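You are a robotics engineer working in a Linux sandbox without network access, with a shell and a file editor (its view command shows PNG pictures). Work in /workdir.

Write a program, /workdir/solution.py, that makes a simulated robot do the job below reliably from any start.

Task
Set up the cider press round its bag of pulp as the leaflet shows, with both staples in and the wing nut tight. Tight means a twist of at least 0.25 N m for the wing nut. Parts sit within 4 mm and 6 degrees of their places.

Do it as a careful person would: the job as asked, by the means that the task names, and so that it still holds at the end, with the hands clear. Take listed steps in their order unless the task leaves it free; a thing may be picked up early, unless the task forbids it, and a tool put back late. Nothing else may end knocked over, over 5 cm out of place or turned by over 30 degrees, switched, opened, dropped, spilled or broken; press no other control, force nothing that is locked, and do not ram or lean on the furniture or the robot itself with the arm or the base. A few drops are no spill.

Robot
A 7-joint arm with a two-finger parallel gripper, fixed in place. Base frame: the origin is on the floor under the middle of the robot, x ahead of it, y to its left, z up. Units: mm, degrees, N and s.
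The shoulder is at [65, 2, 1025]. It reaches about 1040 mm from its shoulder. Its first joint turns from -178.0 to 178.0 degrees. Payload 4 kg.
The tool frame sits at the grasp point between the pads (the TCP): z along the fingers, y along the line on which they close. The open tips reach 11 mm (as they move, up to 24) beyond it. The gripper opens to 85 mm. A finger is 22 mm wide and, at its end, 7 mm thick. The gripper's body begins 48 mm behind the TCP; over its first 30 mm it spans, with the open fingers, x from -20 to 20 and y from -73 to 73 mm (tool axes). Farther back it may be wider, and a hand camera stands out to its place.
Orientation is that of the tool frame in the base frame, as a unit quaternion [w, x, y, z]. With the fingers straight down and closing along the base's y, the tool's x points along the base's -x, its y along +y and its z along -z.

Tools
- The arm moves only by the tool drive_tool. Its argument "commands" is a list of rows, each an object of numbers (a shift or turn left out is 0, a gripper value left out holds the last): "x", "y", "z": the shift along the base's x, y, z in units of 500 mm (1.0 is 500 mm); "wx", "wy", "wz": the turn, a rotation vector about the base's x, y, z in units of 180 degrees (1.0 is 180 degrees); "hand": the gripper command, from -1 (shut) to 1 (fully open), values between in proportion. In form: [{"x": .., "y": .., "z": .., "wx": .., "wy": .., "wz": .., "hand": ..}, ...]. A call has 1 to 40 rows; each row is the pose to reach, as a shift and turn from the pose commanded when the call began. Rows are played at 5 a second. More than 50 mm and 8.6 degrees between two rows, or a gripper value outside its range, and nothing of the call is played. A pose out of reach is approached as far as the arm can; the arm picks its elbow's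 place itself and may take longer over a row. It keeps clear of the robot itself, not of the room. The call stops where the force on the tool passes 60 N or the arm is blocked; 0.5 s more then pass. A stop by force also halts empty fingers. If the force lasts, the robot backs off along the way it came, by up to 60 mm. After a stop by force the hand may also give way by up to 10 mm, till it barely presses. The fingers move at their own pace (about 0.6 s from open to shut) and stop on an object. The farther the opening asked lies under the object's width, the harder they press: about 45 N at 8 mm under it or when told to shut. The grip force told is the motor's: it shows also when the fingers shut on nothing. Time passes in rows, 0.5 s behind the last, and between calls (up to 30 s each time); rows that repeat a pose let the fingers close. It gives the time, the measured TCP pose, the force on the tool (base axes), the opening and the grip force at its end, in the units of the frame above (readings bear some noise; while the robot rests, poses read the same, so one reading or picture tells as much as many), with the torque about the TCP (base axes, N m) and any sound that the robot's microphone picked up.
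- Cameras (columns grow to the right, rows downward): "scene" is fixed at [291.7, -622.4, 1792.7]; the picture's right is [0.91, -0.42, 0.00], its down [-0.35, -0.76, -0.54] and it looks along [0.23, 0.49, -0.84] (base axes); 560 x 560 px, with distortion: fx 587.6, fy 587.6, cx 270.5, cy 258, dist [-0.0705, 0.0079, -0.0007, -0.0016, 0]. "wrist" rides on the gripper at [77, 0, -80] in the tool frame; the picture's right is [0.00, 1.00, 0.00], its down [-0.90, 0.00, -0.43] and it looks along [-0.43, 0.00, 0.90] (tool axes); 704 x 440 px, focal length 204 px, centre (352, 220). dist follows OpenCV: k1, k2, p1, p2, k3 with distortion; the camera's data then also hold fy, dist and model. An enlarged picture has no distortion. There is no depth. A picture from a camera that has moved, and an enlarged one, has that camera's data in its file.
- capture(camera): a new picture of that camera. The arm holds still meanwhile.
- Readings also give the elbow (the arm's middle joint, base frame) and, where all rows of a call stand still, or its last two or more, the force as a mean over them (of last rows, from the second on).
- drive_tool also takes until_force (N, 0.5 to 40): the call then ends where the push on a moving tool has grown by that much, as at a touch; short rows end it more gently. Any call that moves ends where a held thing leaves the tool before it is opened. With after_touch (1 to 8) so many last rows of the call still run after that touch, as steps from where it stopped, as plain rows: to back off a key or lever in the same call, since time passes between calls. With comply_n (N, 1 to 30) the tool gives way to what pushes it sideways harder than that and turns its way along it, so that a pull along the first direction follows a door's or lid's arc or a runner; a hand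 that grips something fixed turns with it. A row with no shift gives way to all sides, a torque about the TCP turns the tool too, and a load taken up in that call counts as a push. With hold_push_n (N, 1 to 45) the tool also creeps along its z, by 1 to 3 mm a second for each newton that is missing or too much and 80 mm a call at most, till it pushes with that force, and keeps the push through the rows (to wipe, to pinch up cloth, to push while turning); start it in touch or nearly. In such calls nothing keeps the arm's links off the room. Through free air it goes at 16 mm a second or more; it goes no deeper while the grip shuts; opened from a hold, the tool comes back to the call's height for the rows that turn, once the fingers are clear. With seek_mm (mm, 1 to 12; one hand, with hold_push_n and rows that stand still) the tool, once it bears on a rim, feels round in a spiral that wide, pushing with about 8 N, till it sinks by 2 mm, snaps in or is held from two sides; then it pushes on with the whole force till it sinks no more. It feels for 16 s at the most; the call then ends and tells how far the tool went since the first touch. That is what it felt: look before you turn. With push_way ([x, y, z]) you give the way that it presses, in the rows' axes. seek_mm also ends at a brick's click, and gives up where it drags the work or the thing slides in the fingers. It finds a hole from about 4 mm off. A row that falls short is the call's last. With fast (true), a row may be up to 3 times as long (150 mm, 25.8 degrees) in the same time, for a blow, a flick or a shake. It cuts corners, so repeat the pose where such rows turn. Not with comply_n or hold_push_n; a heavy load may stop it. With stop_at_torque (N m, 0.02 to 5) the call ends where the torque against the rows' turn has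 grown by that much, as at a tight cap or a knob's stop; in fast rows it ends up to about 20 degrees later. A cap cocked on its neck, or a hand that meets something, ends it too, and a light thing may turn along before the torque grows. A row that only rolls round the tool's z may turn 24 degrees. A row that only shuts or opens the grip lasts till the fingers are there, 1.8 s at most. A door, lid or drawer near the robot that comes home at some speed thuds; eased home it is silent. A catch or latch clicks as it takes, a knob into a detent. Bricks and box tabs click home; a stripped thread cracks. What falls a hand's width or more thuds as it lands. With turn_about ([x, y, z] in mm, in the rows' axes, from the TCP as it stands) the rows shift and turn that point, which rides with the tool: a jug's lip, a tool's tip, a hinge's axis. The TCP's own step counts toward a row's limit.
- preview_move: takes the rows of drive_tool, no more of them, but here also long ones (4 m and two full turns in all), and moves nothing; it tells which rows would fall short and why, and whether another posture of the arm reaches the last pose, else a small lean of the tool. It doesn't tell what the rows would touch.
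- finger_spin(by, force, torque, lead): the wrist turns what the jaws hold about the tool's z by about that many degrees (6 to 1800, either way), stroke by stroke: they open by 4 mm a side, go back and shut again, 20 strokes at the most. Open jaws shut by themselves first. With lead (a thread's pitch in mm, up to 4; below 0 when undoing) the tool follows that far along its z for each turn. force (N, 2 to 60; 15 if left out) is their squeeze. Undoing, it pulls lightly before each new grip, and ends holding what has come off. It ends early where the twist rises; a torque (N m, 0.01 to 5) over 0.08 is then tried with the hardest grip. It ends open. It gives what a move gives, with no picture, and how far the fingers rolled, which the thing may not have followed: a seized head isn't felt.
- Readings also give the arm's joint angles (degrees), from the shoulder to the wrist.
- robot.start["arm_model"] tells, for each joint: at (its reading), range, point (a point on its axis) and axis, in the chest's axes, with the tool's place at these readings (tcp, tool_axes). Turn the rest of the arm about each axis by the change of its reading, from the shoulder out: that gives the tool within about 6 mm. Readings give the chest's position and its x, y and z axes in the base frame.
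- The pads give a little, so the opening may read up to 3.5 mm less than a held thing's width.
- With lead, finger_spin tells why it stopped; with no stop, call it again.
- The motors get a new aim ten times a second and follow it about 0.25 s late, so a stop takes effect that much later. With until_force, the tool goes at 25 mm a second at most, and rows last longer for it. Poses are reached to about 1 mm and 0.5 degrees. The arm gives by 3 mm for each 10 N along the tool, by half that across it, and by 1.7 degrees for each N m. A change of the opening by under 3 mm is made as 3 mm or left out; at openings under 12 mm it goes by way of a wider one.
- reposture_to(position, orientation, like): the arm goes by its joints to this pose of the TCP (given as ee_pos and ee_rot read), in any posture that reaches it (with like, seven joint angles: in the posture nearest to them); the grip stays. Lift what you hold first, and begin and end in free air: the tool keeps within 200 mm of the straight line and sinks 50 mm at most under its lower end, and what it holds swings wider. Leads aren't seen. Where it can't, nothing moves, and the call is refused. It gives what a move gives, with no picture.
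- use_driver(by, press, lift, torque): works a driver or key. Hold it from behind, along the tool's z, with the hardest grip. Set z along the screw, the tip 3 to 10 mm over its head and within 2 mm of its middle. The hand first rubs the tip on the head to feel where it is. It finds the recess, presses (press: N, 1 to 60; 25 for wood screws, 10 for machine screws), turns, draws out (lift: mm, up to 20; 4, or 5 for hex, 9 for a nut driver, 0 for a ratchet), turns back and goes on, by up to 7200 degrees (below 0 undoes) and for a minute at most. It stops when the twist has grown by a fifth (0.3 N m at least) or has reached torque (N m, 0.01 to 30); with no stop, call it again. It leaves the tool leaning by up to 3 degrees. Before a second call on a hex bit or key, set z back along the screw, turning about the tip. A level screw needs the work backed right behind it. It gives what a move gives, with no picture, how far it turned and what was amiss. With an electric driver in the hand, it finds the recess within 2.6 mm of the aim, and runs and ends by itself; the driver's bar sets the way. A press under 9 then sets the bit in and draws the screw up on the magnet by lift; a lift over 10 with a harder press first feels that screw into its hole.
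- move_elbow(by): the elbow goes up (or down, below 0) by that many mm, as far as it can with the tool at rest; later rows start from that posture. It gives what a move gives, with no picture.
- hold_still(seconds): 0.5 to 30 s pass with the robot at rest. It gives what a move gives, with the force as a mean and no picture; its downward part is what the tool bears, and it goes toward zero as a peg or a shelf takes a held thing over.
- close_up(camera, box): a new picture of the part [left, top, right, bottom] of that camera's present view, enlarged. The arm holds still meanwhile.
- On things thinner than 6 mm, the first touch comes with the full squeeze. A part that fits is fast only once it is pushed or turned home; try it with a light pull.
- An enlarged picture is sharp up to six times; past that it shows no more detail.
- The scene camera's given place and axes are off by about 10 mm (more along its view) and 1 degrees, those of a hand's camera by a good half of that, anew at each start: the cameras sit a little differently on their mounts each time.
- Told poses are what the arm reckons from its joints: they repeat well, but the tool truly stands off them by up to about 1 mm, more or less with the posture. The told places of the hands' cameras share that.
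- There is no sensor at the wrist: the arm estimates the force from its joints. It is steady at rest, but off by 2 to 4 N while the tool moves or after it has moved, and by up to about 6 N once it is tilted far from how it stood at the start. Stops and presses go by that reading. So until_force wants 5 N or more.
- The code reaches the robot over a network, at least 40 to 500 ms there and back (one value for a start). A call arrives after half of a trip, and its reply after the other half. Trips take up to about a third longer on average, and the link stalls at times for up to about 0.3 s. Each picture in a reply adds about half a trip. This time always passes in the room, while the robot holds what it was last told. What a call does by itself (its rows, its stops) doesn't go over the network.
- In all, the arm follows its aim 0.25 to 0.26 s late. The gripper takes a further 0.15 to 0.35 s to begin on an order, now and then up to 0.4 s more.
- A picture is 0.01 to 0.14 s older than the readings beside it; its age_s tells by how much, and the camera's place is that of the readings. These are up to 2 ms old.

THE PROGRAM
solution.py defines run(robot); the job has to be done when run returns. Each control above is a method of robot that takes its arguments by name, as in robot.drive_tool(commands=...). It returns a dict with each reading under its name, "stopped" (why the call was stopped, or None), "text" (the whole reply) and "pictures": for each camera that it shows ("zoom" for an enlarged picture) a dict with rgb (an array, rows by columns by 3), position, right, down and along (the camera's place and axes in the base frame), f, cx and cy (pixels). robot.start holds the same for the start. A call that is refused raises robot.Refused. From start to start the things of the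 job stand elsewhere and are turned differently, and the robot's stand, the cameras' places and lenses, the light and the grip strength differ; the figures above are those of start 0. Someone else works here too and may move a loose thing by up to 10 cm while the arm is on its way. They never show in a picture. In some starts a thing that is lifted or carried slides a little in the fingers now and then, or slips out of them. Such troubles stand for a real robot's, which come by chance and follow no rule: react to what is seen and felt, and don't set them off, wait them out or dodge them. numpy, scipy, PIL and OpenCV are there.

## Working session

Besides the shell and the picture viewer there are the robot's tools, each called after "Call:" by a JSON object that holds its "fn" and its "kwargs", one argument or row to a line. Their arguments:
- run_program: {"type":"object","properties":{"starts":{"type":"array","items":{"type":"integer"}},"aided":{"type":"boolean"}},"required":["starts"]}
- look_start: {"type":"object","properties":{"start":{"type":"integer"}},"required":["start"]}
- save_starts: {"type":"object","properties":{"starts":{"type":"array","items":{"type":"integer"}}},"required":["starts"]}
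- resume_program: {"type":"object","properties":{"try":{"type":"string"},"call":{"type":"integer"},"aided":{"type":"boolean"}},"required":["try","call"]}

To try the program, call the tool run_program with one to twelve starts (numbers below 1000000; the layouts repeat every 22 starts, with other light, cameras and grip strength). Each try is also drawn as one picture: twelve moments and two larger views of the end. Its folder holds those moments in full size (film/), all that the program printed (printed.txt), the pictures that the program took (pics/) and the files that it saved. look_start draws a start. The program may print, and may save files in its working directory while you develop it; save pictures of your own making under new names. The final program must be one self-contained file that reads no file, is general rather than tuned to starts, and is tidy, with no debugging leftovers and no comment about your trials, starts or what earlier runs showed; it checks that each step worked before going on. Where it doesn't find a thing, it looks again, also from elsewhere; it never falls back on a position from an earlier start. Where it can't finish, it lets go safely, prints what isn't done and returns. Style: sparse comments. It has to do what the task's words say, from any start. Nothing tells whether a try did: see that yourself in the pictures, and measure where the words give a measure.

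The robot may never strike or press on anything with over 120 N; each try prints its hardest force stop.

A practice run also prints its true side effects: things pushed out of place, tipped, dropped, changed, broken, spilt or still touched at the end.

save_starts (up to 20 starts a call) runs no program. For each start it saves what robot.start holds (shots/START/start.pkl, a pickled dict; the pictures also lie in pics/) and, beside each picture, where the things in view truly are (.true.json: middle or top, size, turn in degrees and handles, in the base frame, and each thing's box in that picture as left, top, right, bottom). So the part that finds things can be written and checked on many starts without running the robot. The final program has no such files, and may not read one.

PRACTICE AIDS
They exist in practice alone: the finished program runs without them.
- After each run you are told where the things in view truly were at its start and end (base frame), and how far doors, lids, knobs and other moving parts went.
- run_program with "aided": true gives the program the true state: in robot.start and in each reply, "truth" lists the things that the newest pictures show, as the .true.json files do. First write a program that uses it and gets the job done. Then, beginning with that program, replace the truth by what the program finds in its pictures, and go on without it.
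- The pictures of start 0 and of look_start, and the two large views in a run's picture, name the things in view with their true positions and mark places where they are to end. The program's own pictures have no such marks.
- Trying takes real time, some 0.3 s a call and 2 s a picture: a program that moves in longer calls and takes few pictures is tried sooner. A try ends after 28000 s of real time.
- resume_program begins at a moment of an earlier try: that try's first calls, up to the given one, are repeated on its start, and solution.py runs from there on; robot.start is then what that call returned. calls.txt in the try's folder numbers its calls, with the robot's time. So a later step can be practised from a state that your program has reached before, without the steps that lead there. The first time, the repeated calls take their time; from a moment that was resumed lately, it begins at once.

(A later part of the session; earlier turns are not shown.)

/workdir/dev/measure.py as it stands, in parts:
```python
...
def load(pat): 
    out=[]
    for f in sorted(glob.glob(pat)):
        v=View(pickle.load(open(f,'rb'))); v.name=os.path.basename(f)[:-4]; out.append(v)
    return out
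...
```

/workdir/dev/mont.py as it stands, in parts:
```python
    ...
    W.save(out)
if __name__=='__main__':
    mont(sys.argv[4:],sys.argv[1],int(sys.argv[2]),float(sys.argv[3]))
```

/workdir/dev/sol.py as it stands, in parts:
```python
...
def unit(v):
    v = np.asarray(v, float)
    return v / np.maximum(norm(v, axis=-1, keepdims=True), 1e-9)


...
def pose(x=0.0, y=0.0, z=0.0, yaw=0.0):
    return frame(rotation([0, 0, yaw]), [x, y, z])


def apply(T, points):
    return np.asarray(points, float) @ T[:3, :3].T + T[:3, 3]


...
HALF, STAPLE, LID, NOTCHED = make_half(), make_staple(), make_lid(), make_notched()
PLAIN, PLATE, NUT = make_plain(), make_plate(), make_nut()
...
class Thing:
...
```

```bash
cd /workdir; cat src/b_parts.py; cat src/c_see.py
```

```text
# ---------------------------------------------------------------- the parts, the press and the hand

TABLE = 740.0
TRAY_FLOOR, BASKET_TOP, BAG_TOP, SPINDLE_TOP = 32.0, 134.0, 122.0, 220.0
PITCH = 4.0


def spread(points, count):
    chosen, gaps = [0], np.full(len(points), np.inf)
    while len(chosen) < count:
        gaps = np.minimum(gaps, norm(points - points[chosen[-1]], axis=1))
        chosen.append(int(gaps.argmax()))
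    return points[chosen]


class Kind:
    """A sort of thing: its shape, the colours of its solids, its own turn of symmetry, its grips
    (point, closing direction, width, cost) and its places in the frame of the press."""

    def __init__(self, name, shape, colours, period=360, grips=(), places=()):
        self.name, self.shape, self.period, self.places = name, shape, period, places
        self.grips = [(np.array(at, float), unit(axis), width, cost) for at, axis, width, cost in grips]
        self.spots = {}
        for colour, solids, count in colours:
            inner = [0.7 * surface_points([s], 6.0) + 0.3 * s.mean((0, 1)) for s in solids]
            self.spots[colour] = spread(np.vstack(inner), count)


def level(angle):
    return np.append(arc(1, angle)[0], 0)


def make_press():
    guide = box(81.5, 90, -8, 8, TRAY_FLOOR, 41)
    guide[1, [0, 3], 0] = 85
    rim = band(104, 108.6, TRAY_FLOOR, 46, np.arange(0, 361, 10))
    spout = box(-134.5, -108.6, -13.8, 13.8, 26.5, 36.5)
    feet = round_about([box(108, 131.5, -13.6, 13.6, 0, 4.7)], 0, 120, 240)
    bag = [drum(62, TRAY_FLOOR, 40, top=64.5), drum(64.5, 40, 72, top=66), drum(66, 72, 108, top=65),
           drum(65, 108, BAG_TOP, top=60.1)]
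    solids = [drum(108.6, 26.5, TRAY_FLOOR, n=36), *rim, spout, *feet, *bag,
              drum(7.8, BAG_TOP, 214, n=24), drum(7.8, 214, SPINDLE_TOP, n=24, top=5.3),
              *round_about([drum(7.25, 4.7, 11.1, x=120, n=6)], 0, 120, 240),
              *round_about([guide], 40, 90, 140, 220, 270, 320),
              *round_about([box(68, 86, -1.1, 1.1, TRAY_FLOOR, 40)], 0, 180)]
    return Kind('press', Shape(solids), [('red', rim, 18), ('red', rim + feet + [spout], 30), ('wood', bag[2:], 10)])


def make_half():
    staves = round_about([box(70.45, 78.95, -9.6, 9.6, 0, 102)], *range(-80, 81, 20))
    hoops = [s for z in (15, 80.3) for s in band(78.95, 81.6, z, z + 13.8, np.linspace(-86, 86, 13))]
    lugs = [box(2.2, 20, side * 78, side * 99, 80.5, 102) for side in (1, -1)]
    fins = [box(2.7, 7, side * 56.4, side * 70.4, 93.8, 102) for side in (1, -1)]
    holes = [drum(3.8, 101.9, 102, 11, side * 90.1, n=12) for side in (1, -1)]
    grips = [(74.7 * level(a) + 97.5 * UP, level(a), 11, abs(a) / 12) for a in range(-60, 61, 20)]
    return Kind('basket half', Shape(staves + hoops + lugs + fins, holes, step=4.0),
                [('wood', staves, 36), ('dark', lugs, 6)], 360, grips,
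                [pose(z=TRAY_FLOOR, yaw=yaw) for yaw in (90, -90)])


def make_staple():
    head = prism([(-16, -2), (-14.5, -4), (14.5, -4), (16, -2), (16, 2), (14.5, 4), (-14.5, 4), (-16, 2)], 0, 22)
    legs = [s for x in (11, -11) for s in (drum(3, -26, 0, x, n=12), drum(1.5, -30, -26, x, n=12, top=3))]
    return Kind('staple', Shape([head, *legs], step=1.5), [], 180, [((0, 0, 12), (0, 1, 0), 8, 0)],
                [pose(x, 0, BASKET_TOP, 90) for x in (-90, 90)])


def make_lid():
    board = prism(arc(67.6, np.linspace(-82, 82, 17)), 0, 16)
    grips = [((48, 0, 27), level(a), 15, 0) for a in range(0, 180, 15)]
    return Kind('half lid', Shape([board, drum(7.5, 16, 34, x=47.8, n=16)]), [('wood', [board], 24)], 360, grips,
                [pose(z=BAG_TOP, yaw=yaw) for yaw in (90, -90)])


def make_notched():
    solids = [box(-56, 56, -12, 12, 0, 20)] + [box(a, b, -12, 12, 20, 26) for a, b in ((-56, -37), (-11, 11), (37, 56))]
    grips = [((x, 0, 14), (0, 1, 0), 24, abs(x) / 30) for x in (-44, -30, -24, 0, 24, 30, 44)]
    return Kind('notched block', Shape(solids), [('wood', solids[:1], 20)], 180, grips,
                [pose(x, 0, BAG_TOP + 16, 90) for x in (28, -28)])


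def make_plain():
    solids = [box(-52, 52, -12, 12, 0, 24)]
    grips = [((x, 0, 17), (0, 1, 0), 24, abs(x) / 30) for x in (-42, -33, -24, 0, 24, 33, 42)]
    return Kind('plain block', Shape(solids), [('green', solids, 20)], 180, grips,
                [pose(0, y, BAG_TOP + 36) for y in (24, -24)])


def make_plate():
    solids = [drum(34, 0, 6), drum(16.8, 6, 22)]
    grips = [((0, 0, 16), level(a), 34, 0) for a in range(0, 180, 15)]
    return Kind('pressure plate', Shape(solids, [drum(8.8, 21.9, 22)], step=2.0), [('dark', solids[:1], 20)], 0, grips,
                [pose(z=BAG_TOP + 60)])


def make_nut():
    wing = prism([(15, 8), (48.3, 20), (48.3, 30), (40, 36), (15, 22.6)], -4, 4)[:, :, [0, 2, 1]]
    solids = [drum(16, 0, 23.7), *round_about([wing], 0, 180)]
    grips = [((0, 0, 14), level(90 + a), 32, (a / 14) ** 2) for a in (0, 20, -20, 35, -35, 55, -55)]
    return Kind('wing nut', Shape(solids, [drum(8.2, 23.6, 23.7)], step=2.0), [('red', solids, 20)], 180, grips,
                [pose(z=BAG_TOP + 82)])


def make_holder():
    block = box(-23.8, 23.8, -12, 12, 0, 36)
    return Kind('staple holder', Shape([block], step=2.0), [('brown', [box(-23.8, 23.8, -12, 12, 0, 24)], 16)], 180)


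def make_leaflet():
    lean = frame(rotation([0, 30, 0]), [0, 0, 0])
    sheet = apply(lean, box(0, 2, -214, 214, 1, 305))
    return Kind('leaflet', Shape([sheet], step=10.0), [('white', [sheet], 40)])


PRESS, HOLDER, LEAFLET = make_press(), make_holder(), make_leaflet()
HALF, STAPLE, LID, NOTCHED = make_half(), make_staple(), make_lid(), make_notched()
PLAIN, PLATE, NUT = make_plain(), make_plate(), make_nut()
CAMERA = frame(np.array([[0, 1, 0], [-0.9026, 0, -0.4305], [-0.4305, 0, 0.9026]]).T, [77, 0, -80.4])


def fingertip(gap):
    """How far the finger ends reach past the TCP at this opening."""
    return np.sqrt(57.15 ** 2 - (gap / 2 - 5.5) ** 2) - 32.3


@functools.lru_cache(maxsize=None)
def pad_shape(gap):
    y, z = gap / 2 + 0.3, fingertip(gap)
    outline = [(-11, z - 37.5), (11, z - 37.5), (11, z - 4), (10, z - 1.3), (7, z), (-7, z), (-10, z - 1.3), (-11, z - 4)]
    return Shape(round_about([prism(outline, y, y + 6.6)[:, :, [0, 2, 1]]], 0, 180), step=1.5)


@functools.lru_cache(maxsize=None)
def hand_shape(gap, wrist=True):
    def link(outline, half_width):
        return prism(cv2.convexHull(np.float32(outline))[:, 0], -half_width, half_width)[:, :, [2, 0, 1]]

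    def pivots(*places):
        return np.vstack([arc(6, np.arange(0, 360, 60), *p) for p in places])

    y, z = gap / 2, fingertip(gap)
    finger = [box(-11, 11, y, y + 7.5, z - 38, z),
              link([(y + 7, z - 5), (y + 14, z - 9), (y + 14, z - 50), (y + 7, z - 50)], 7),
              link(pivots((y + 7.5, z - 44.5), (y + 25.5, z - 51), (62, -87), (30, -84)), 13.5),
              link(pivots((y + 2, z - 55), (13, -77)), 19.5)]
    palm = [box(-20, 20, -30, 30, -80, -52), drum(39, -145, -72, n=12)]
    behind = [drum(47, -300, -145, n=12), box(55, 100, -22, 22, -118, -72), box(40, 100, -46, 46, -190, -148),
              box(-68, -35, -22, 22, -130, -78)]
    return Shape(round_about(finger, 0, 180) + palm + (behind if wrist else []))


class Thing:
    def __init__(self, kind, T):
        self.kind, self.T = kind, T

    @property
    def middle(self):
        return apply(self.T, self.kind.shape.middle)


# ---------------------------------------------------------------- seeing

ON_TABLE = (30, 30, 0.05, 0.02, 0.02, 30)
ANY_WAY = (20, 20, 10, 8, 8, 15)


def ramp(x, zero, one):
    return np.clip((x - zero) / (one - zero), 0, 1)


class View:
    """One picture of the hand camera; mount is where the camera truly sits against its told place."""

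    def __init__(self, picture, gap, mount):
        self.rgb = picture['rgb']
        self.size = np.array(self.rgb.shape[1::-1])
        self.f, self.centre = picture['f'], np.array([picture['cx'], picture['cy']]) - 0.5
        axes = np.array([picture['right'], picture['down'], picture['along']]).T
        self.told = frame(Rotation.from_matrix(axes).as_matrix(), picture['position'])
        self.tool, self.gap = self.told @ inv(CAMERA), round(gap * 2) / 2
        self.T = self.told @ mount
        self.tone = cv2.GaussianBlur(np.log(self.rgb.astype(np.float32) + 25), (0, 0), 0.8)

    @property
    def eye(self):
        return self.T[:3, 3]

    def project(self, points):
        q = (points - self.eye) @ self.T[:3, :3]
        return self.centre + self.f * q[..., :2] / np.maximum(q[..., 2:], 1)

    def holds(self, uv, margin=3):
        return ((uv > margin) & (uv < self.size - 1 - margin)).all(-1)

    def blocked(self, points, things):
        hidden = np.zeros(len(points), bool)
        for shape, T in [(hand_shape(self.gap, False), self.tool)] + [(t.kind.shape, t.T) for t in things]:
            rays, reach = points - self.eye, apply(T, shape.middle) - self.eye
            nearest = rays * np.clip(rays @ reach / (rays * rays).sum(1), 0, 1)[:, None]
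            near = ~hidden & (norm(nearest - reach, axis=1) < shape.radius)
            if near.any():
                hidden[near] = shape.hides(apply(inv(T), points[near]), apply(inv(T), self.eye), 0.5)
        return hidden

    def open_area(self, things):
        """Mask of the pixels that neither the fingers nor these things cover."""
        mask = np.ones(self.size[::-1], np.uint8)
        for shape, T in [(hand_shape(self.gap, False), self.tool)] + [(t.kind.shape, t.T) for t in things]:
            for solid in shape.solids:
                uv = np.clip(self.project(apply(T, solid.reshape(-1, 3))), -20000, 20000)
                cv2.fillConvexPoly(mask, cv2.convexHull(uv.round().astype(np.int32)), 0)
        return cv2.erode(mask, np.ones((5, 5), np.uint8))

    def colours(self):
        """How much each pixel looks like each material, judged against the grey of the table."""
        log = np.log(cv2.GaussianBlur(self.rgb.astype(np.float32), (0, 0), 0.7) + 10)
        a, b, light = log[..., 0] - log[..., 1], log[..., 1] - log[..., 2], log.mean(2)
        grey = (self.open_area([]) > 0) & (abs(a) < 0.3) & (b > -0.2) & (b < 0.35) & (light > 3.9)
        for _ in range(2):
            ref = [np.median(c[grey]) if grey.any() else 0 for c in (a, b, light)]
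            grey &= (abs(a - ref[0]) < 0.07) & (abs(b - ref[1]) < 0.1)
        a, b, light = a - ref[0], b - ref[1], light - ref[2]
        plain = ramp(abs(a), 0.18, 0.1) * ramp(abs(b), 0.22, 0.14)
        return {'red': ramp(a - 0.5 * np.maximum(b, 0), 0.34, 0.5),
                'wood': ramp(a, 0.0, 0.08) * ramp(b, 0.1, 0.2) * ramp(a - b, 0.3, 0.18),
                'green': ramp(a, -0.08, -0.18),
                'dark': ramp(light, -0.3, -0.55) * plain,
                'brown': ramp(a, 0.08, 0.16) * ramp(a, 0.52, 0.42) * ramp(light, -0.1, -0.3) * ramp(b - a, 0.06, -0.02),
                'white': ramp(light, 0.1, 0.25) * plain}

    def nearest_edges(self, uv, across, reach):
        """Offset (px) and strength of the best edge within reach of each point, across its line."""
        steps = np.arange(-int(reach) - 2, int(reach) + 3, dtype=np.float32)
        strip = 0
        for side in (-1.5, 0, 1.5):
            xy = (uv + side * across[:, ::-1] * [1, -1])[:, None] + steps[None, :, None] * across[:, None]
            strip = strip + cv2.remap(self.tone, xy.astype(np.float32), None, cv2.INTER_LINEAR,
                                      borderMode=cv2.BORDER_REPLICATE) / 3
        slope = norm(strip[:, 2:] - strip[:, :-2], axis=2)
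        peak = (slope[:, 1:-1] >= slope[:, :-2]) & (slope[:, 1:-1] >= slope[:, 2:])
        best = (peak * np.sqrt(slope[:, 1:-1]) * np.exp(-0.7 * (steps[2:-2] / reach) ** 2)).argmax(1)
        row = np.arange(len(uv))
        before, at, after = (slope[row, best + k] for k in range(3))
        fine = np.clip(0.5 * (before - after) / np.minimum(before - 2 * at + after, -1e-6), -0.5, 0.5)
        return steps[2:-2][best] + fine, at * peak[row, best]


class Match:
    """The edges of a shape at a pose, each paired with the nearest edge in a view."""

    def __init__(self, shape, T, view, reach, others=None):
        rows = shape.visible_edges(apply(inv(T), view.eye))
        points, along = apply(T, rows[:, 0]), rows[:, 1] @ T[:3, :3].T
        keep = view.holds(view.project(points))
        if others is not None:
            keep[keep] = ~view.blocked(points[keep], others)
        rays = unit(points - view.eye)
        keep &= norm(np.cross(rays, along), axis=1) > 0.3
        self.points, self.count = points[keep], int(keep.sum())
        self.way = unit(np.cross(rays[keep], along[keep]))
        self.miss = self.weight = self.met = np.zeros(0)
        if self.count:
            uv = view.project(self.points)
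            line = view.project(self.points + 0.2 * along[keep]) - uv
            across = unit(line[:, ::-1] * [1, -1])
            scale = ((view.project(self.points + 0.2 * self.way) - uv) * across).sum(1) / 0.2
            pixels = max(2.0, reach * np.median(abs(scale)))
            offset, strength = view.nearest_edges(uv, across, pixels)
            self.miss = offset / scale
            self.met = (strength > 0.05) & ((abs(offset) < 1.0) | (abs(self.miss) < 0.6))
            self.weight = (ramp(strength, 0.02, 0.15) / (1 + (offset / max(0.7, 0.35 * pixels)) ** 2) ** 2
                           * min(1, 150 / self.count) / (0.3 ** 2 + (0.5 / scale) ** 2))

    def jacobian(self, about, axes):
        return np.c_[self.way @ axes, np.radians(np.cross(self.points - about, self.way) @ axes)]


def nudged(T, step, about, axes):
    return shifted(turned(T, axes @ step[3:], about), axes @ step[:3])


def fit(thing, views, reaches, others=(), sigma=ON_TABLE, axes=np.eye(3)):
    """Moves the thing until its edges lie on those in the views; returns the share that does."""
    stiffness, total = 1 / np.square(sigma), np.zeros(6)
    if not thing.kind.period and sigma is ON_TABLE:
        stiffness[5] = 1e4
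    for reach in reaches:
        H, g = np.diag(stiffness), -stiffness * total
        for view in views:
            m = Match(thing.kind.shape, thing.T, view, reach, others)
            J = m.jacobian(thing.middle, axes)
            H, g = H + J.T @ (J * m.weight[:, None]), g + J.T @ (m.weight * m.miss)
        step = np.linalg.solve(H, g)
        thing.T, total = nudged(thing.T, step, thing.middle, axes), total + step
    return agreement(thing, views, others)


def agreement(thing, views, others=()):
    met = np.concatenate([Match(thing.kind.shape, thing.T, v, 1.0, others).met for v in views])
    return met.sum() / (len(met) + 10)


def colour_share(thing, views, others=()):
    colour, spots = next(iter(thing.kind.spots.items()))
    points, seen = apply(thing.T, spots), []
    for view in views:
        uv = view.project(points)
        uv = uv[view.holds(uv) & ~view.blocked(points, others)].round().astype(int)
        seen += list(view.colours[colour][uv[:, 1], uv[:, 0]])
    return sum(seen) / (len(seen) + 1)


def calibrate(press, views, mount, reaches, others=()):
    """Fits the press and the camera's mount together, from the press and the pads in several views."""
    stiffness = 1 / np.square([20, 20, 10, 0.02, 0.02, 10] + [20, 20, 20, 3, 3, 3])
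    for reach in reaches:
        H, g = np.diag(stiffness), np.zeros(12)
        for view in views:
            view.T = view.told @ mount
            for m, fixed in ((Match(PRESS.shape, press.T, view, reach, others), 1),
                             (Match(pad_shape(view.gap), view.tool, view, reach / 2), 0)):
                J = np.c_[fixed * m.jacobian(press.T[:3, 3], np.eye(3)), -m.jacobian(view.eye, view.T[:3, :3])]
                weight = m.weight * (1 if fixed else 0.1)
                H, g = H + J.T @ (J * weight[:, None]), g + J.T @ (weight * m.miss)
        step = np.linalg.solve(H, g)
        press.T = nudged(press.T, step[:6], press.T[:3, 3], np.eye(3))
        mount = mount @ frame(rotation(step[9:]), step[6:9])
    for view in views:
        view.T = view.told @ mount
    return mount


class Search:
    """Finds things on a level patch (its frame and x, y limits) by colour, then by their edges."""
    CELL, PAD = 3.0, 80

    def __init__(self, views, patch, limits, known):
        self.views, self.patch, self.known = views, patch, list(known)
        margin = self.CELL * self.PAD
        self.xs, self.ys = (np.arange(a - margin, b + margin, self.CELL) for a, b in (limits[:2], limits[2:]))
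        self.cover([])

    def cover(self, things):
        self.known += things
        self.open, self.layers = [v.open_area(self.known).astype(np.float32) for v in self.views], {}

    def layer(self, colour, height):
        """How well the views agree that this colour is at each cell of this level."""
        if (colour, height) not in self.layers:
            cells = apply(self.patch, np.stack(np.meshgrid(self.xs, self.ys, [height], indexing='ij'), -1)[:, :, 0])
            seen, value = [], []
            for view, area in zip(self.views, self.open):
                uv = view.project(cells).astype(np.float32)
                seen.append(cv2.remap(area, uv, None, cv2.INTER_NEAREST))
                value.append(cv2.remap(view.colours[colour], uv, None, cv2.INTER_LINEAR))
            seen, value = np.array(seen), np.array(value)
            mean = (seen * value).sum(0) / np.maximum(seen.sum(0), 1)
            least = (value + 1 - seen).min(0)
            self.layers[colour, height] = np.where(seen.any(0), (mean + np.minimum(least, mean)) / 2, 0.25)
        return self.layers[colour, height]

    def guesses(self, kind, rest, count):
        lying = Shape([apply(rest, s) for s in kind.shape.solids])
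        low, high = lying.corners.min(0), lying.corners.max(0)
        grid = np.mgrid[low[0] - 12:high[0] + 12:3, low[1] - 12:high[1] + 12:3].reshape(2, -1).T
        away = np.min([lying.distance(np.c_[grid, np.full(len(grid), z)]) for z in np.arange(2, high[2], 12)], axis=0)
        ring = spread(grid[(away > 7) & (away < 11)], 20)
        groups = [(colour, apply(rest, spots), 0.3 if k else 1.0) for k, (colour, spots) in enumerate(kind.spots.items())]
        total = sum(weight for _, _, weight in groups)
        groups.append((groups[0][0], np.c_[ring, np.full(len(ring), min(high[2] / 2, 40))], -0.6))
        upright = np.allclose(rest[:3, :3], np.eye(3))
        period = kind.period if upright else 360
        yaws = np.arange(0, max(period, 1), min(10, 450 / lying.radius))
        nx, ny = len(self.xs) - 2 * self.PAD, len(self.ys) - 2 * self.PAD
        scores = np.zeros((len(yaws), nx, ny), np.float32)
        for score, yaw in zip(scores, yaws):
            for colour, spots, weight in groups:
                for x, y, z in apply(pose(yaw=yaw), spots):
                    i, j = self.PAD + round(x / self.CELL), self.PAD + round(y / self.CELL)
                    score += weight / total / len(spots) * self.layer(colour, 6 * round(z / 6))[i:i + nx, j:j + ny]
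        for _ in range(count):
            k, i, j = np.unravel_index(scores.argmax(), scores.shape)
            if scores[k, i, j] < 0.2:
                return
            yield self.patch @ pose(self.xs[self.PAD + i], self.ys[self.PAD + j], 0, yaws[k]) @ rest
            near = abs(wrap(yaws - yaws[k], max(period, 1))) < 3.1 * (yaws[1] if len(yaws) > 1 else 1)
            scores[near, max(i - 4, 0):i + 5, max(j - 4, 0):j + 5] = 0

    def best(self, kind, rest=np.eye(4), tries=8, sigma=ON_TABLE):
        found = [(0.0, None)]
        for T in self.guesses(kind, rest, tries):
            thing = Thing(kind, T)
            edges = fit(thing, self.views, (7, 6, 5, 4, 3, 2, 1.5), self.known, sigma)
            if gap_between(thing.kind.shape.skin, thing.T, self.known) > -4:
                found.append((edges * np.sqrt(colour_share(thing, self.views, self.known)), thing))
                if found[-1][0] > 0.72:
                    break
        return max(found, key=lambda f: f[0])


def gap_between(points, T, things, limit=30.0):
    """The least distance from points given in the frame T to these things, up to the limit."""
    points = apply(T, points)
    for thing in things:
        near = norm(points - thing.middle, axis=1) < thing.kind.shape.radius + limit
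        if near.any():
            limit = min(limit, float(thing.kind.shape.distance(apply(inv(thing.T), points[near])).min()))
    return limit
```

```bash
cd /workdir; cat dev/build.py; cat dev/kin.py; cat dev/explib.py; cat dev/t_press.py; cat solution.py | head -80
```

```text
import sys,glob
mods=sorted(glob.glob('/workdir/src/[a-e]_*.py'))
src=''.join(open(m).read() for m in mods)
open('/workdir/dev/sol.py','w').write(src)
if len(sys.argv)>1:
    open('/workdir/solution.py','w').write(src+''.join('\n\n'+open(f).read() for f in sys.argv[1:] if f!='final'))
import numpy as np
from scipy.spatial.transform import Rotation as Rot
class Kin:
    def __init__(s, start):
        m = start['arm_model']
        C = np.array(start['chest axes'], float).T; c = np.array(start['chest position'], float)
        s.q0 = np.array(m['at'], float); s.lim = np.array(m['range'], float)
        s.pt = np.array(m['point'], float) @ C.T + c
        s.ax = np.array(m['axis'], float) @ C.T; s.ax /= np.linalg.norm(s.ax, axis=1)[:, None]
        s.p0 = C @ np.array(m['tcp'], float) + c
        s.R0 = Rot.from_matrix(C @ np.array(m['tool_axes'], float).T).as_matrix()
    def fk(s, q):
        R = np.eye(3); t = np.zeros(3); P = []; A = []
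        rs = Rot.from_rotvec(s.ax * np.radians(q - s.q0)[:, None]).as_matrix()
        for i in range(7):
            P.append(R @ s.pt[i] + t); A.append(R @ s.ax[i])
            t = t + R @ (s.pt[i] - rs[i] @ s.pt[i]); R = R @ rs[i]
        return R @ s.p0 + t, R @ s.R0, np.array(P), np.array(A)
    def ik(s, p, R, seed, margin=3, it=80):
        q = np.array(seed, float); lo, hi = s.lim[:, 0] + margin, s.lim[:, 1] - margin
        for _ in range(it):
            pp, RR, P, A = s.fk(q)
            e = np.r_[p - pp, 300 * Rot.from_matrix(R @ RR.T).as_rotvec()]
            if np.linalg.norm(e) < 0.3: break
            J = np.vstack([np.cross(A, pp - P).T, 300 * A.T])
            dq = np.degrees(J.T @ np.linalg.solve(J @ J.T + 200 * np.eye(6), e))
            q = np.clip(q + dq * min(1, 20 / np.abs(dq).max()), lo, hi)
        return q, np.linalg.norm(e)
import numpy as np, pickle, cv2
from scipy.spatial.transform import Rotation as Rot

def quat2R(q):
    return Rot.from_quat([q[1], q[2], q[3], q[0]]).as_matrix()

DOWN = np.diag([-1.0, 1.0, -1.0])
def Rz(a): return Rot.from_euler('z', a, degrees=True).as_matrix()
def Ry(a): return Rot.from_euler('y', a, degrees=True).as_matrix()
def ori(yaw=0, pitch=0):
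    return Rz(yaw) @ Ry(-pitch) @ DOWN

class Arm:
    def __init__(s, robot):
        s.r = robot; s.last = robot.start
        s.p = np.array(robot.start['ee_pos'], float); s.R = quat2R(robot.start['ee_rot']); s.n = 0
    def go(s, p, R=None, hand=None, step=45, **kw):
        p = np.array(p, float); R = s.R if R is None else R
        d = p - s.p; rv = Rot.from_matrix(R @ s.R.T).as_rotvec(degrees=True)
        n = int(max(1, np.ceil(np.linalg.norm(d) / step), np.ceil(np.linalg.norm(rv) / 8)))
        rows = []
        for i in list(range(1, n + 1)) + [n]:
            a = d * i / n / 500; b = rv * i / n / 180
            row = dict(x=a[0], y=a[1], z=a[2], wx=b[0], wy=b[1], wz=b[2])
            if hand is not None: row['hand'] = hand
            rows.append(row)
        s.last = s.r.drive_tool(commands=rows, **kw)
        s.p, s.R = p, R
        print('go', p.round(1), s.last['ee_pos'], s.last['stopped'], list(s.last.get('pictures', {})), s.last['time'])
        return s.last
    def save(s, name, rep, key):
        pic = dict(rep['pictures'][key]); pic['ee_pos'] = rep.get('ee_pos'); pic['ee_rot'] = rep.get('ee_rot'); pic['truth'] = rep.get('truth')
        pickle.dump(pic, open(name + '.pkl', 'wb'))
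        cv2.imwrite(name + '.png', pic['rgb'][:, :, ::-1])
        return pic
    def cap(s, name, cam='wrist'):
        return s.save(name, s.r.capture(camera=cam), cam)
    def zoom(s, name, box, cam='wrist'):
        return s.save(name, s.r.close_up(camera=cam, box=[int(b) for b in box]), 'zoom')

def proj(pic, P):
    d = np.array(P, float) - pic['position']
    z = d @ pic['along']
    return np.array([pic['cx'] + pic['f'] * (d @ pic['right']) / z, pic['cy'] + pic['f'] * (d @ pic['down']) / z]).T
from sol import *
import pickle,json,time
np.set_printoptions(suppress=True,precision=2,linewidth=160)
for s in range(0,40,2):
    d=pickle.load(open(f'../shots/{s}/start.pkl','rb')); v=View(d['pictures']['wrist'],85,np.eye(4)); sc=d['pictures']['scene']
    c=sc['position']+sc['along']*(740-sc['position'][2])/sc['along'][2]
    t=time.time(); q,p=Search([v],pose(c[0],c[1],740),(-300,300,-300,300),[]).best(PRESS,sigma=(30,30,10,.02,.02,30),tries=4)
    print(s,c.round(),round(q,2),p and (p.T[:3,3],round(yaw_of(p.T),1)),round(time.time()-t,1))
import numpy as np, pickle, cv2
from scipy.spatial.transform import Rotation as Rot

def quat2R(q):
    return Rot.from_quat([q[1], q[2], q[3], q[0]]).as_matrix()

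DOWN = np.diag([-1.0, 1.0, -1.0])
def Rz(a): return Rot.from_euler('z', a, degrees=True).as_matrix()
def Ry(a): return Rot.from_euler('y', a, degrees=True).as_matrix()
def ori(yaw=0, pitch=0):
    return Rz(yaw) @ Ry(-pitch) @ DOWN

class Arm:
    def __init__(s, robot):
        s.r = robot; s.last = robot.start
        s.p = np.array(robot.start['ee_pos'], float); s.R = quat2R(robot.start['ee_rot']); s.n = 0
    def go(s, p, R=None, hand=None, step=45, **kw):
        p = np.array(p, float); R = s.R if R is None else R
        d = p - s.p; rv = Rot.from_matrix(R @ s.R.T).as_rotvec(degrees=True)
        n = int(max(1, np.ceil(np.linalg.norm(d) / step), np.ceil(np.linalg.norm(rv) / 8)))
        rows = []
        for i in list(range(1, n + 1)) + [n]:
            a = d * i / n / 500; b = rv * i / n / 180
            row = dict(x=a[0], y=a[1], z=a[2], wx=b[0], wy=b[1], wz=b[2])
            if hand is not None: row['hand'] = hand
            rows.append(row)
        s.last = s.r.drive_tool(commands=rows, **kw)
        s.p, s.R = p, R
        print('go', p.round(1), s.last['ee_pos'], s.last['stopped'], list(s.last.get('pictures', {})), s.last['time'])
        return s.last
    def save(s, name, rep, key):
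        pic = dict(rep['pictures'][key]); pic['ee_pos'] = rep.get('ee_pos'); pic['ee_rot'] = rep.get('ee_rot'); pic['truth'] = rep.get('truth')
        pickle.dump(pic, open(name + '.pkl', 'wb'))
        cv2.imwrite(name + '.png', pic['rgb'][:, :, ::-1])
        return pic
    def cap(s, name, cam='wrist'):
        return s.save(name, s.r.capture(camera=cam), cam)
    def zoom(s, name, box, cam='wrist'):
        return s.save(name, s.r.close_up(camera=cam, box=[int(b) for b in box]), 'zoom')

def proj(pic, P):
    d = np.array(P, float) - pic['position']
    z = d @ pic['along']
    return np.array([pic['cx'] + pic['f'] * (d @ pic['right']) / z, pic['cy'] + pic['f'] * (d @ pic['down']) / z]).T
import numpy as np
from scipy.spatial.transform import Rotation as Rot
class Kin:
    def __init__(s, start):
        m = start['arm_model']
        C = np.array(start['chest axes'], float).T; c = np.array(start['chest position'], float)
        s.q0 = np.array(m['at'], float); s.lim = np.array(m['range'], float)
        s.pt = np.array(m['point'], float) @ C.T + c
        s.ax = np.array(m['axis'], float) @ C.T; s.ax /= np.linalg.norm(s.ax, axis=1)[:, None]
        s.p0 = C @ np.array(m['tcp'], float) + c
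        s.R0 = Rot.from_matrix(C @ np.array(m['tool_axes'], float).T).as_matrix()
    def fk(s, q):
        R = np.eye(3); t = np.zeros(3); P = []; A = []
        rs = Rot.from_rotvec(s.ax * np.radians(q - s.q0)[:, None]).as_matrix()
        for i in range(7):
            P.append(R @ s.pt[i] + t); A.append(R @ s.ax[i])
            t = t + R @ (s.pt[i] - rs[i] @ s.pt[i]); R = R @ rs[i]
        return R @ s.p0 + t, R @ s.R0, np.array(P), np.array(A)
    def ik(s, p, R, seed, margin=3, it=80):
        q = np.array(seed, float); lo, hi = s.lim[:, 0] + margin, s.lim[:, 1] - margin
        for _ in range(it):
            pp, RR, P, A = s.fk(q)
            e = np.r_[p - pp, 300 * Rot.from_matrix(R @ RR.T).as_rotvec()]
            if np.linalg.norm(e) < 0.3: break
            J = np.vstack([np.cross(A, pp - P).T, 300 * A.T])
            dq = np.degrees(J.T @ np.linalg.solve(J @ J.T + 200 * np.eye(6), e))
            q = np.clip(q + dq * min(1, 20 / np.abs(dq).max()), lo, hi)
        return q, np.linalg.norm(e)
def R2quat(R):
    x, y, z, w = Rot.from_matrix(R).as_quat(); return [float(w), float(x), float(y), float(z)]
CAM = np.array([77., 0, -80])
class Arm2(Arm):
    def __init__(s, robot):
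        super().__init__(robot); s.k = Kin(robot.start)
    def solve(s, p, R):
        az = np.degrees(np.arctan2(p[1], p[0] - 60))
```

View /workdir/start0/pics/000_scene.png

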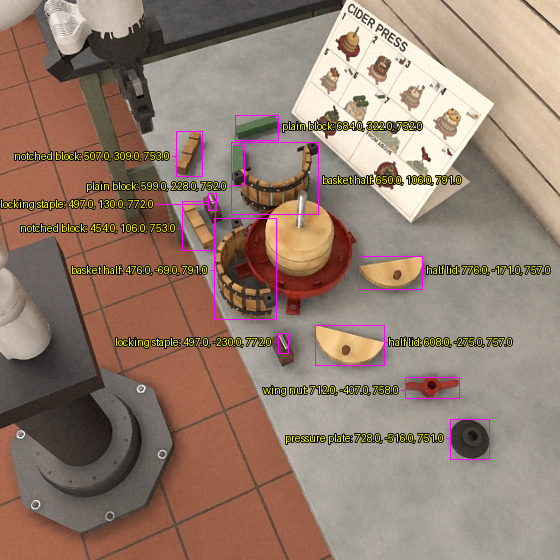

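View /workdir/start0/pics/000_wrist.png

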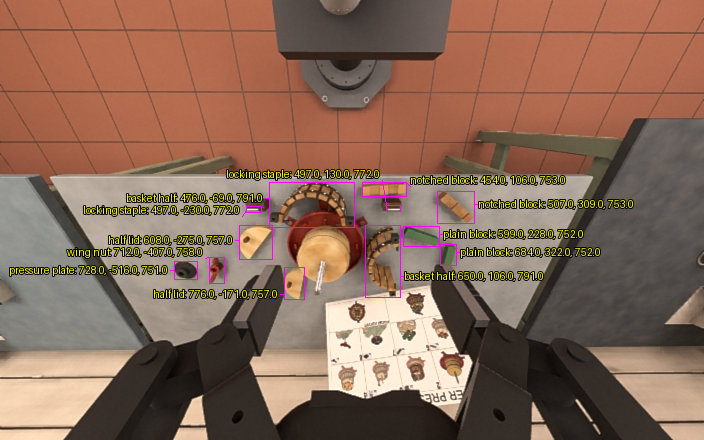

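```bash
cd /workdir; ls shots/0 shots/0/pics; python3 - <<'E'
import json,glob
d=json.load(open('shots/0/pics/000_wrist.true.json'))
print(json.dumps(d)[:2500])
E
cat dev/exp2.py; ls runs/007_start7 runs/008_start18; cat runs/008_start18/calls.txt | head -30
```

```text
shots/0:
pics
start.pkl

shots/0/pics:
000_scene.json
000_scene.png
000_scene.true.json
000_wrist.json
000_wrist.png
000_wrist.true.json
{"time_s": 0.0, "things": [{"name": "basket half", "centre": [476.0, -69.0, 791.0], "size": [77.0, 198.0, 102.0], "yaw": 176.0, "tilt": 0, "foot_top_z": [740.0, 842.0], "box": [269, 182, 354, 227]}, {"name": "locking staple", "centre": [497.0, -230.0, 772.0], "size": [32.0, 8.0, 52.0], "yaw": -90.0, "tilt": 0, "foot_top_z": [746.0, 798.0], "box": [246, 206, 261, 212]}, {"name": "half lid", "centre": [776.0, -171.0, 757.0], "size": [58.0, 134.0, 34.0], "yaw": -104.0, "tilt": 0, "foot_top_z": [740.0, 774.0], "box": [284, 267, 304, 299]}, {"name": "notched block", "centre": [454.0, 106.0, 753.0], "size": [112.0, 24.0, 26.0], "yaw": -87.0, "tilt": 0, "foot_top_z": [740.0, 766.0], "box": [362, 182, 406, 196]}, {"name": "plain block", "centre": [599.0, 228.0, 752.0], "size": [104.0, 24.0, 24.0], "yaw": 70.0, "tilt": 0, "foot_top_z": [740.0, 764.0], "box": [403, 226, 439, 246]}, {"name": "basket half", "centre": [650.0, 106.0, 791.0], "size": [77.0, 198.0, 102.0], "yaw": -87.0, "tilt": 0, "foot_top_z": [740.0, 842.0], "box": [365, 225, 400, 297]}, {"name": "locking staple", "centre": [497.0, 130.0, 772.0], "size": [32.0, 8.0, 52.0], "yaw": -90.0, "tilt": 0, "foot_top_z": [746.0, 798.0], "box": [386, 205, 400, 211]}, {"name": "half lid", "centre": [608.0, -275.0, 757.0], "size": [58.0, 134.0, 34.0], "yaw": -130.0, "tilt": 0, "foot_top_z": [740.0, 774.0], "box": [239, 225, 272,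 259]}, {"name": "notched block", "centre": [507.0, 309.0, 753.0], "size": [112.0, 24.0, 26.0], "yaw": -128.0, "tilt": 0, "foot_top_z": [740.0, 766.0], "box": [437, 191, 474, 223]}, {"name": "plain block", "centre": [684.0, 322.0, 752.0], "size": [104.0, 24.0, 24.0], "yaw": -1.0, "tilt": 0, "foot_top_z": [740.0, 764.0], "box": [440, 244, 456, 265]}, {"name": "pressure plate", "centre": [728.0, -516.0, 751.0], "size": [68.0, 68.0, 22.0], "yaw": 108.0, "tilt": 0, "foot_top_z": [740.0, 762.0], "box": [174, 261, 197, 279]}, {"name": "wing nut", "centre": [712.0, -407.0, 758.0], "size": [96.0, 32.0, 36.0], "yaw": -22.0, "tilt": 0, "foot_top_z": [740.0, 776.0], "box": [209, 257, 224, 283]}]}
def R2quat(R):
    x, y, z, w = Rot.from_matrix(R).as_quat(); return [float(w), float(x), float(y), float(z)]
CAM = np.array([77., 0, -80])
class Arm2(Arm):
    def __init__(s, robot):
        super().__init__(robot); s.k = Kin(robot.start)
    def solve(s, p, R):
        az = np.degrees(np.arctan2(p[1], p[0] - 60))
        yaw = np.degrees(np.arctan2(R[1, 0], R[0, 0]))
        best = None
        for sg in (1, -1):
            q, e = s.k.ik(p, R, [az, 40, 0, 70, 0, 70, np.clip(sg * ((yaw - az + 180) % 360 - 180), -170, 170)], margin=6)
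            if e < 1 and (best is None or abs(q[2]) + abs(q[4]) < abs(best[2]) + abs(best[4])): best = q
        return best
    def jump(s, p, R):
        p = np.array(p, float); q = s.solve(p, R)
        if q is None: print('no ik', p); return None
        try:
            s.last = s.r.reposture_to(position=[float(v) for v in p], orientation=R2quat(R), like=[float(v) for v in q])
        except s.r.Refused as e:
            print('refused', p, e); return None
        s.p, s.R = p, R
        print('jump', p.round(1), s.last['ee_pos'], s.last['stopped'], q.round(0), s.last['joint angles'], s.last['time'])
        return s.last
    def campose(s):
        R = quat2R(s.last['ee_rot']); p = np.array(s.last['ee_pos'])
        return dict(position=p + R @ CAM, right=R[:, 1], down=R @ np.array([-.903, 0, -.43]), along=R @ np.array([-.43, 0, .903]), f=204.3, cx=352, cy=220)
    def shot(s, name, c, half):
        pic = s.campose()
        pts = np.array(c) + np.array([[i, j, k] for i in (-1, 1) for j in (-1, 1) for k in (-1, 1)]) * half
        uv = proj(pic, pts); lo, hi = uv.min(0), uv.max(0); m = (lo + hi) / 2
        w = min(700, max(hi[0] - lo[0], (hi[1] - lo[1]) * 1.6, 118)); h = w / 1.6
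        m = np.clip(m, [w / 2, h / 2], [704 - w / 2, 440 - h / 2])
        return s.zoom(name, [m[0] - w / 2, m[1] - h / 2, m[0] + w / 2, m[1] + h / 2])
    def orbit(s, name, c, half, z, rad, azs):
        for az in azs:
            R = ori(az + 180)
            p = np.array([c[0], c[1], z]) + Rz(az) @ [rad - 77, 0, 0]
            if s.jump(p, R): s.shot(f'{name}_{rad}_{az}', c, np.array(half))
runs/007_start7:
calls.txt
film
film.png
half_0_-90.pkl
half_0_-90.png
half_0_0.pkl
half_0_0.png
half_0_90.pkl
half_0_90.png
half_190_-90.pkl
half_190_-90.png
half_190_120.pkl
half_190_120.png
half_190_210.pkl
half_190_210.png
half_190_60.pkl
half_190_60.png
lid_0_-90.pkl
lid_0_-90.png
lid_0_0.pkl
lid_0_0.png
lid_150_-150.pkl
lid_150_-150.png
lid_150_-90.pkl
lid_150_-90.png
lid_150_10.pkl
lid_150_10.png
notched_0_0.pkl
notched_0_0.png
notched_0_90.pkl
notched_0_90.png
notched_150_170.pkl
notched_150_170.png
notched_150_90.pkl
notched_150_90.png
nut_0_-90.pkl
nut_0_-90.png
nut_0_0.pkl
nut_0_0.png
nut_150_-120.pkl
nut_150_-120.png
pics
plain_0_0.pkl
plain_0_0.png
plain_0_90.pkl
plain_0_90.png
plate_0_-90.pkl
plate_0_-90.png
plate_0_0.pkl
plate_0_0.png
plate_150_-150.pkl
plate_150_-150.png
press_0_-90.pkl
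press_0_-90.png
press_0_0.pkl
press_0_0.png
press_0_90.pkl
press_0_90.png
press_250_-120.pkl
press_250_-120.png
press_250_-60.pkl
press_250_-60.png
press_250_0.pkl
press_250_0.png
press_250_120.pkl
press_250_120.png
press_250_60.pkl
press_250_60.png
printed.txt
solution.py
staple_0_0.pkl
staple_0_0.png
staple_0_90.pkl
staple_0_90.png
staple_170_-135.pkl
staple_170_-135.png
staple_170_-30.pkl
staple_170_-30.png
staple_170_-90.pkl
staple_170_-90.png
w0.pkl
w0.png

runs/008_start18:
calls.txt
film
film.png
grip-0.6.pkl
grip-0.6.png
grip-1.pkl
grip-1.png
grip0.pkl
grip0.png
grip1.pkl
grip1.png
gripz-0.6.pkl
gripz-0.6.png
gripz-1.pkl
gripz-1.png
gripz0.pkl
gripz0.png
gripz1.pkl
gripz1.png
hand0.pkl
hand0.png
hand1.pkl
hand1.png
hand2.pkl
hand2.png
hand3.pkl
hand3.png
pics
printed.txt
sideA0.pkl
sideA0.png
sideA1.pkl
sideA1.png
sideA2.pkl
sideA2.png
sideA3.pkl
sideA3.png
sideB0.pkl
sideB0.png
sideB1.pkl
sideB1.png
solution.py
topA0.pkl
topA0.png
topA1.pkl
topA1.png
1 7.2 s reposture_to
2 12.5 s reposture_to
3 12.6 s close_up
4 12.7 s close_up
5 12.9 s close_up
6 13.0 s close_up
7 15.7 s reposture_to
8 19.2 s reposture_to
9 19.3 s close_up
10 19.4 s close_up
11 23.0 s reposture_to
12 29.8 s reposture_to
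13 32.1 s reposture_to
14 32.2 s close_up
15 32.3 s close_up
16 34.7 s reposture_to
17 36.2 s reposture_to
18 37.1 s drive_tool
19 38.1 s drive_tool
20 38.2 s capture
21 38.3 s close_up
22 39.8 s drive_tool
23 40.7 s drive_tool
24 40.8 s capture
25 41.0 s close_up
26 42.4 s drive_tool
27 43.4 s drive_tool
28 43.4 s capture
29 43.6 s close_up
30 45.0 s drive_tool
```

```bash
cd /workdir; cat > dev/lay.py <<'E'
import json,numpy as np,cv2,pickle
import sys
sys.path.insert(0,'/workdir/dev')
from sol import *
KN={'basket half':HALF,'locking staple':STAPLE,'half lid':LID,'notched block':NOTCHED,'plain block':PLAIN,'pressure plate':PLATE,'wing nut':NUT}
def to_thing(t):
    k=KN.get(t['name'])
    if k is None: return None
    T=pose(*t['centre'],t['yaw'])@pose(*(-k.shape.middle))
    return Thing(k,T)
def truth(s):
    out={}
    for c in('wrist','scene'):
        for t in json.load(open(f'/workdir/shots/{s}/pics/000_{c}.true.json'))['things']:
            out[(t['name'],tuple(t['centre']))]=t
    return list(out.values())
if __name__=='__main__':
    tiles=[]
    for s in range(22):
        im=np.full((260,460,3),255,np.uint8)
        px=lambda p:np.c_[230-p[:,1]/2.7,260-(p[:,0]-300)/2.7].round().astype(np.int32)
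        for t in truth(s):
            th=to_thing(t)
            if th is None:
                p=px(np.array([t['centre']]))[0]; cv2.circle(im,tuple(int(v) for v in p),4,(0,0,0),-1); print(s,t['name'],t['centre'],t['yaw']); continue
            col={HALF:(0,100,200),STAPLE:(0,0,0),LID:(0,200,200),NOTCHED:(200,100,0),PLAIN:(0,160,0),PLATE:(90,90,90),NUT:(0,0,255)}[th.kind]
            for so in th.kind.shape.solids:
                cv2.fillConvexPoly(im,cv2.convexHull(px(apply(th.T,so.reshape(-1,3)))),col)
        st=[np.array(t['centre']) for t in truth(s) if t['name']=='locking staple']
        if len(st)==2:
            m=(st[0]+st[1])/2; d=unit(st[0]-st[1]); n=np.array([d[1],-d[0],0]); n*=np.sign(n[0]); c=m+118*n
            cv2.circle(im,tuple(int(v) for v in px(c[None])[0]),40,(0,0,160),1)
        for r in (780,900):
            cv2.circle(im,tuple(int(v) for v in px(np.array([[60,0,0]]))[0]),int((r-60)/2.7),(200,200,200),1)
        cv2.putText(im,str(s),(5,20),0,.7,(0,0,0),2); cv2.rectangle(im,(0,0),(459,259),(0,0,0))
        tiles.append(im)
    tiles+= [tiles[0]*0]*2
    cv2.imwrite('/tmp/lay.png',np.vstack([np.hstack(tiles[i:i+4]) for i in range(0,24,4)]))
E
cd dev; python3 build.py; python3 lay.py
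```

```text
(no output)
```

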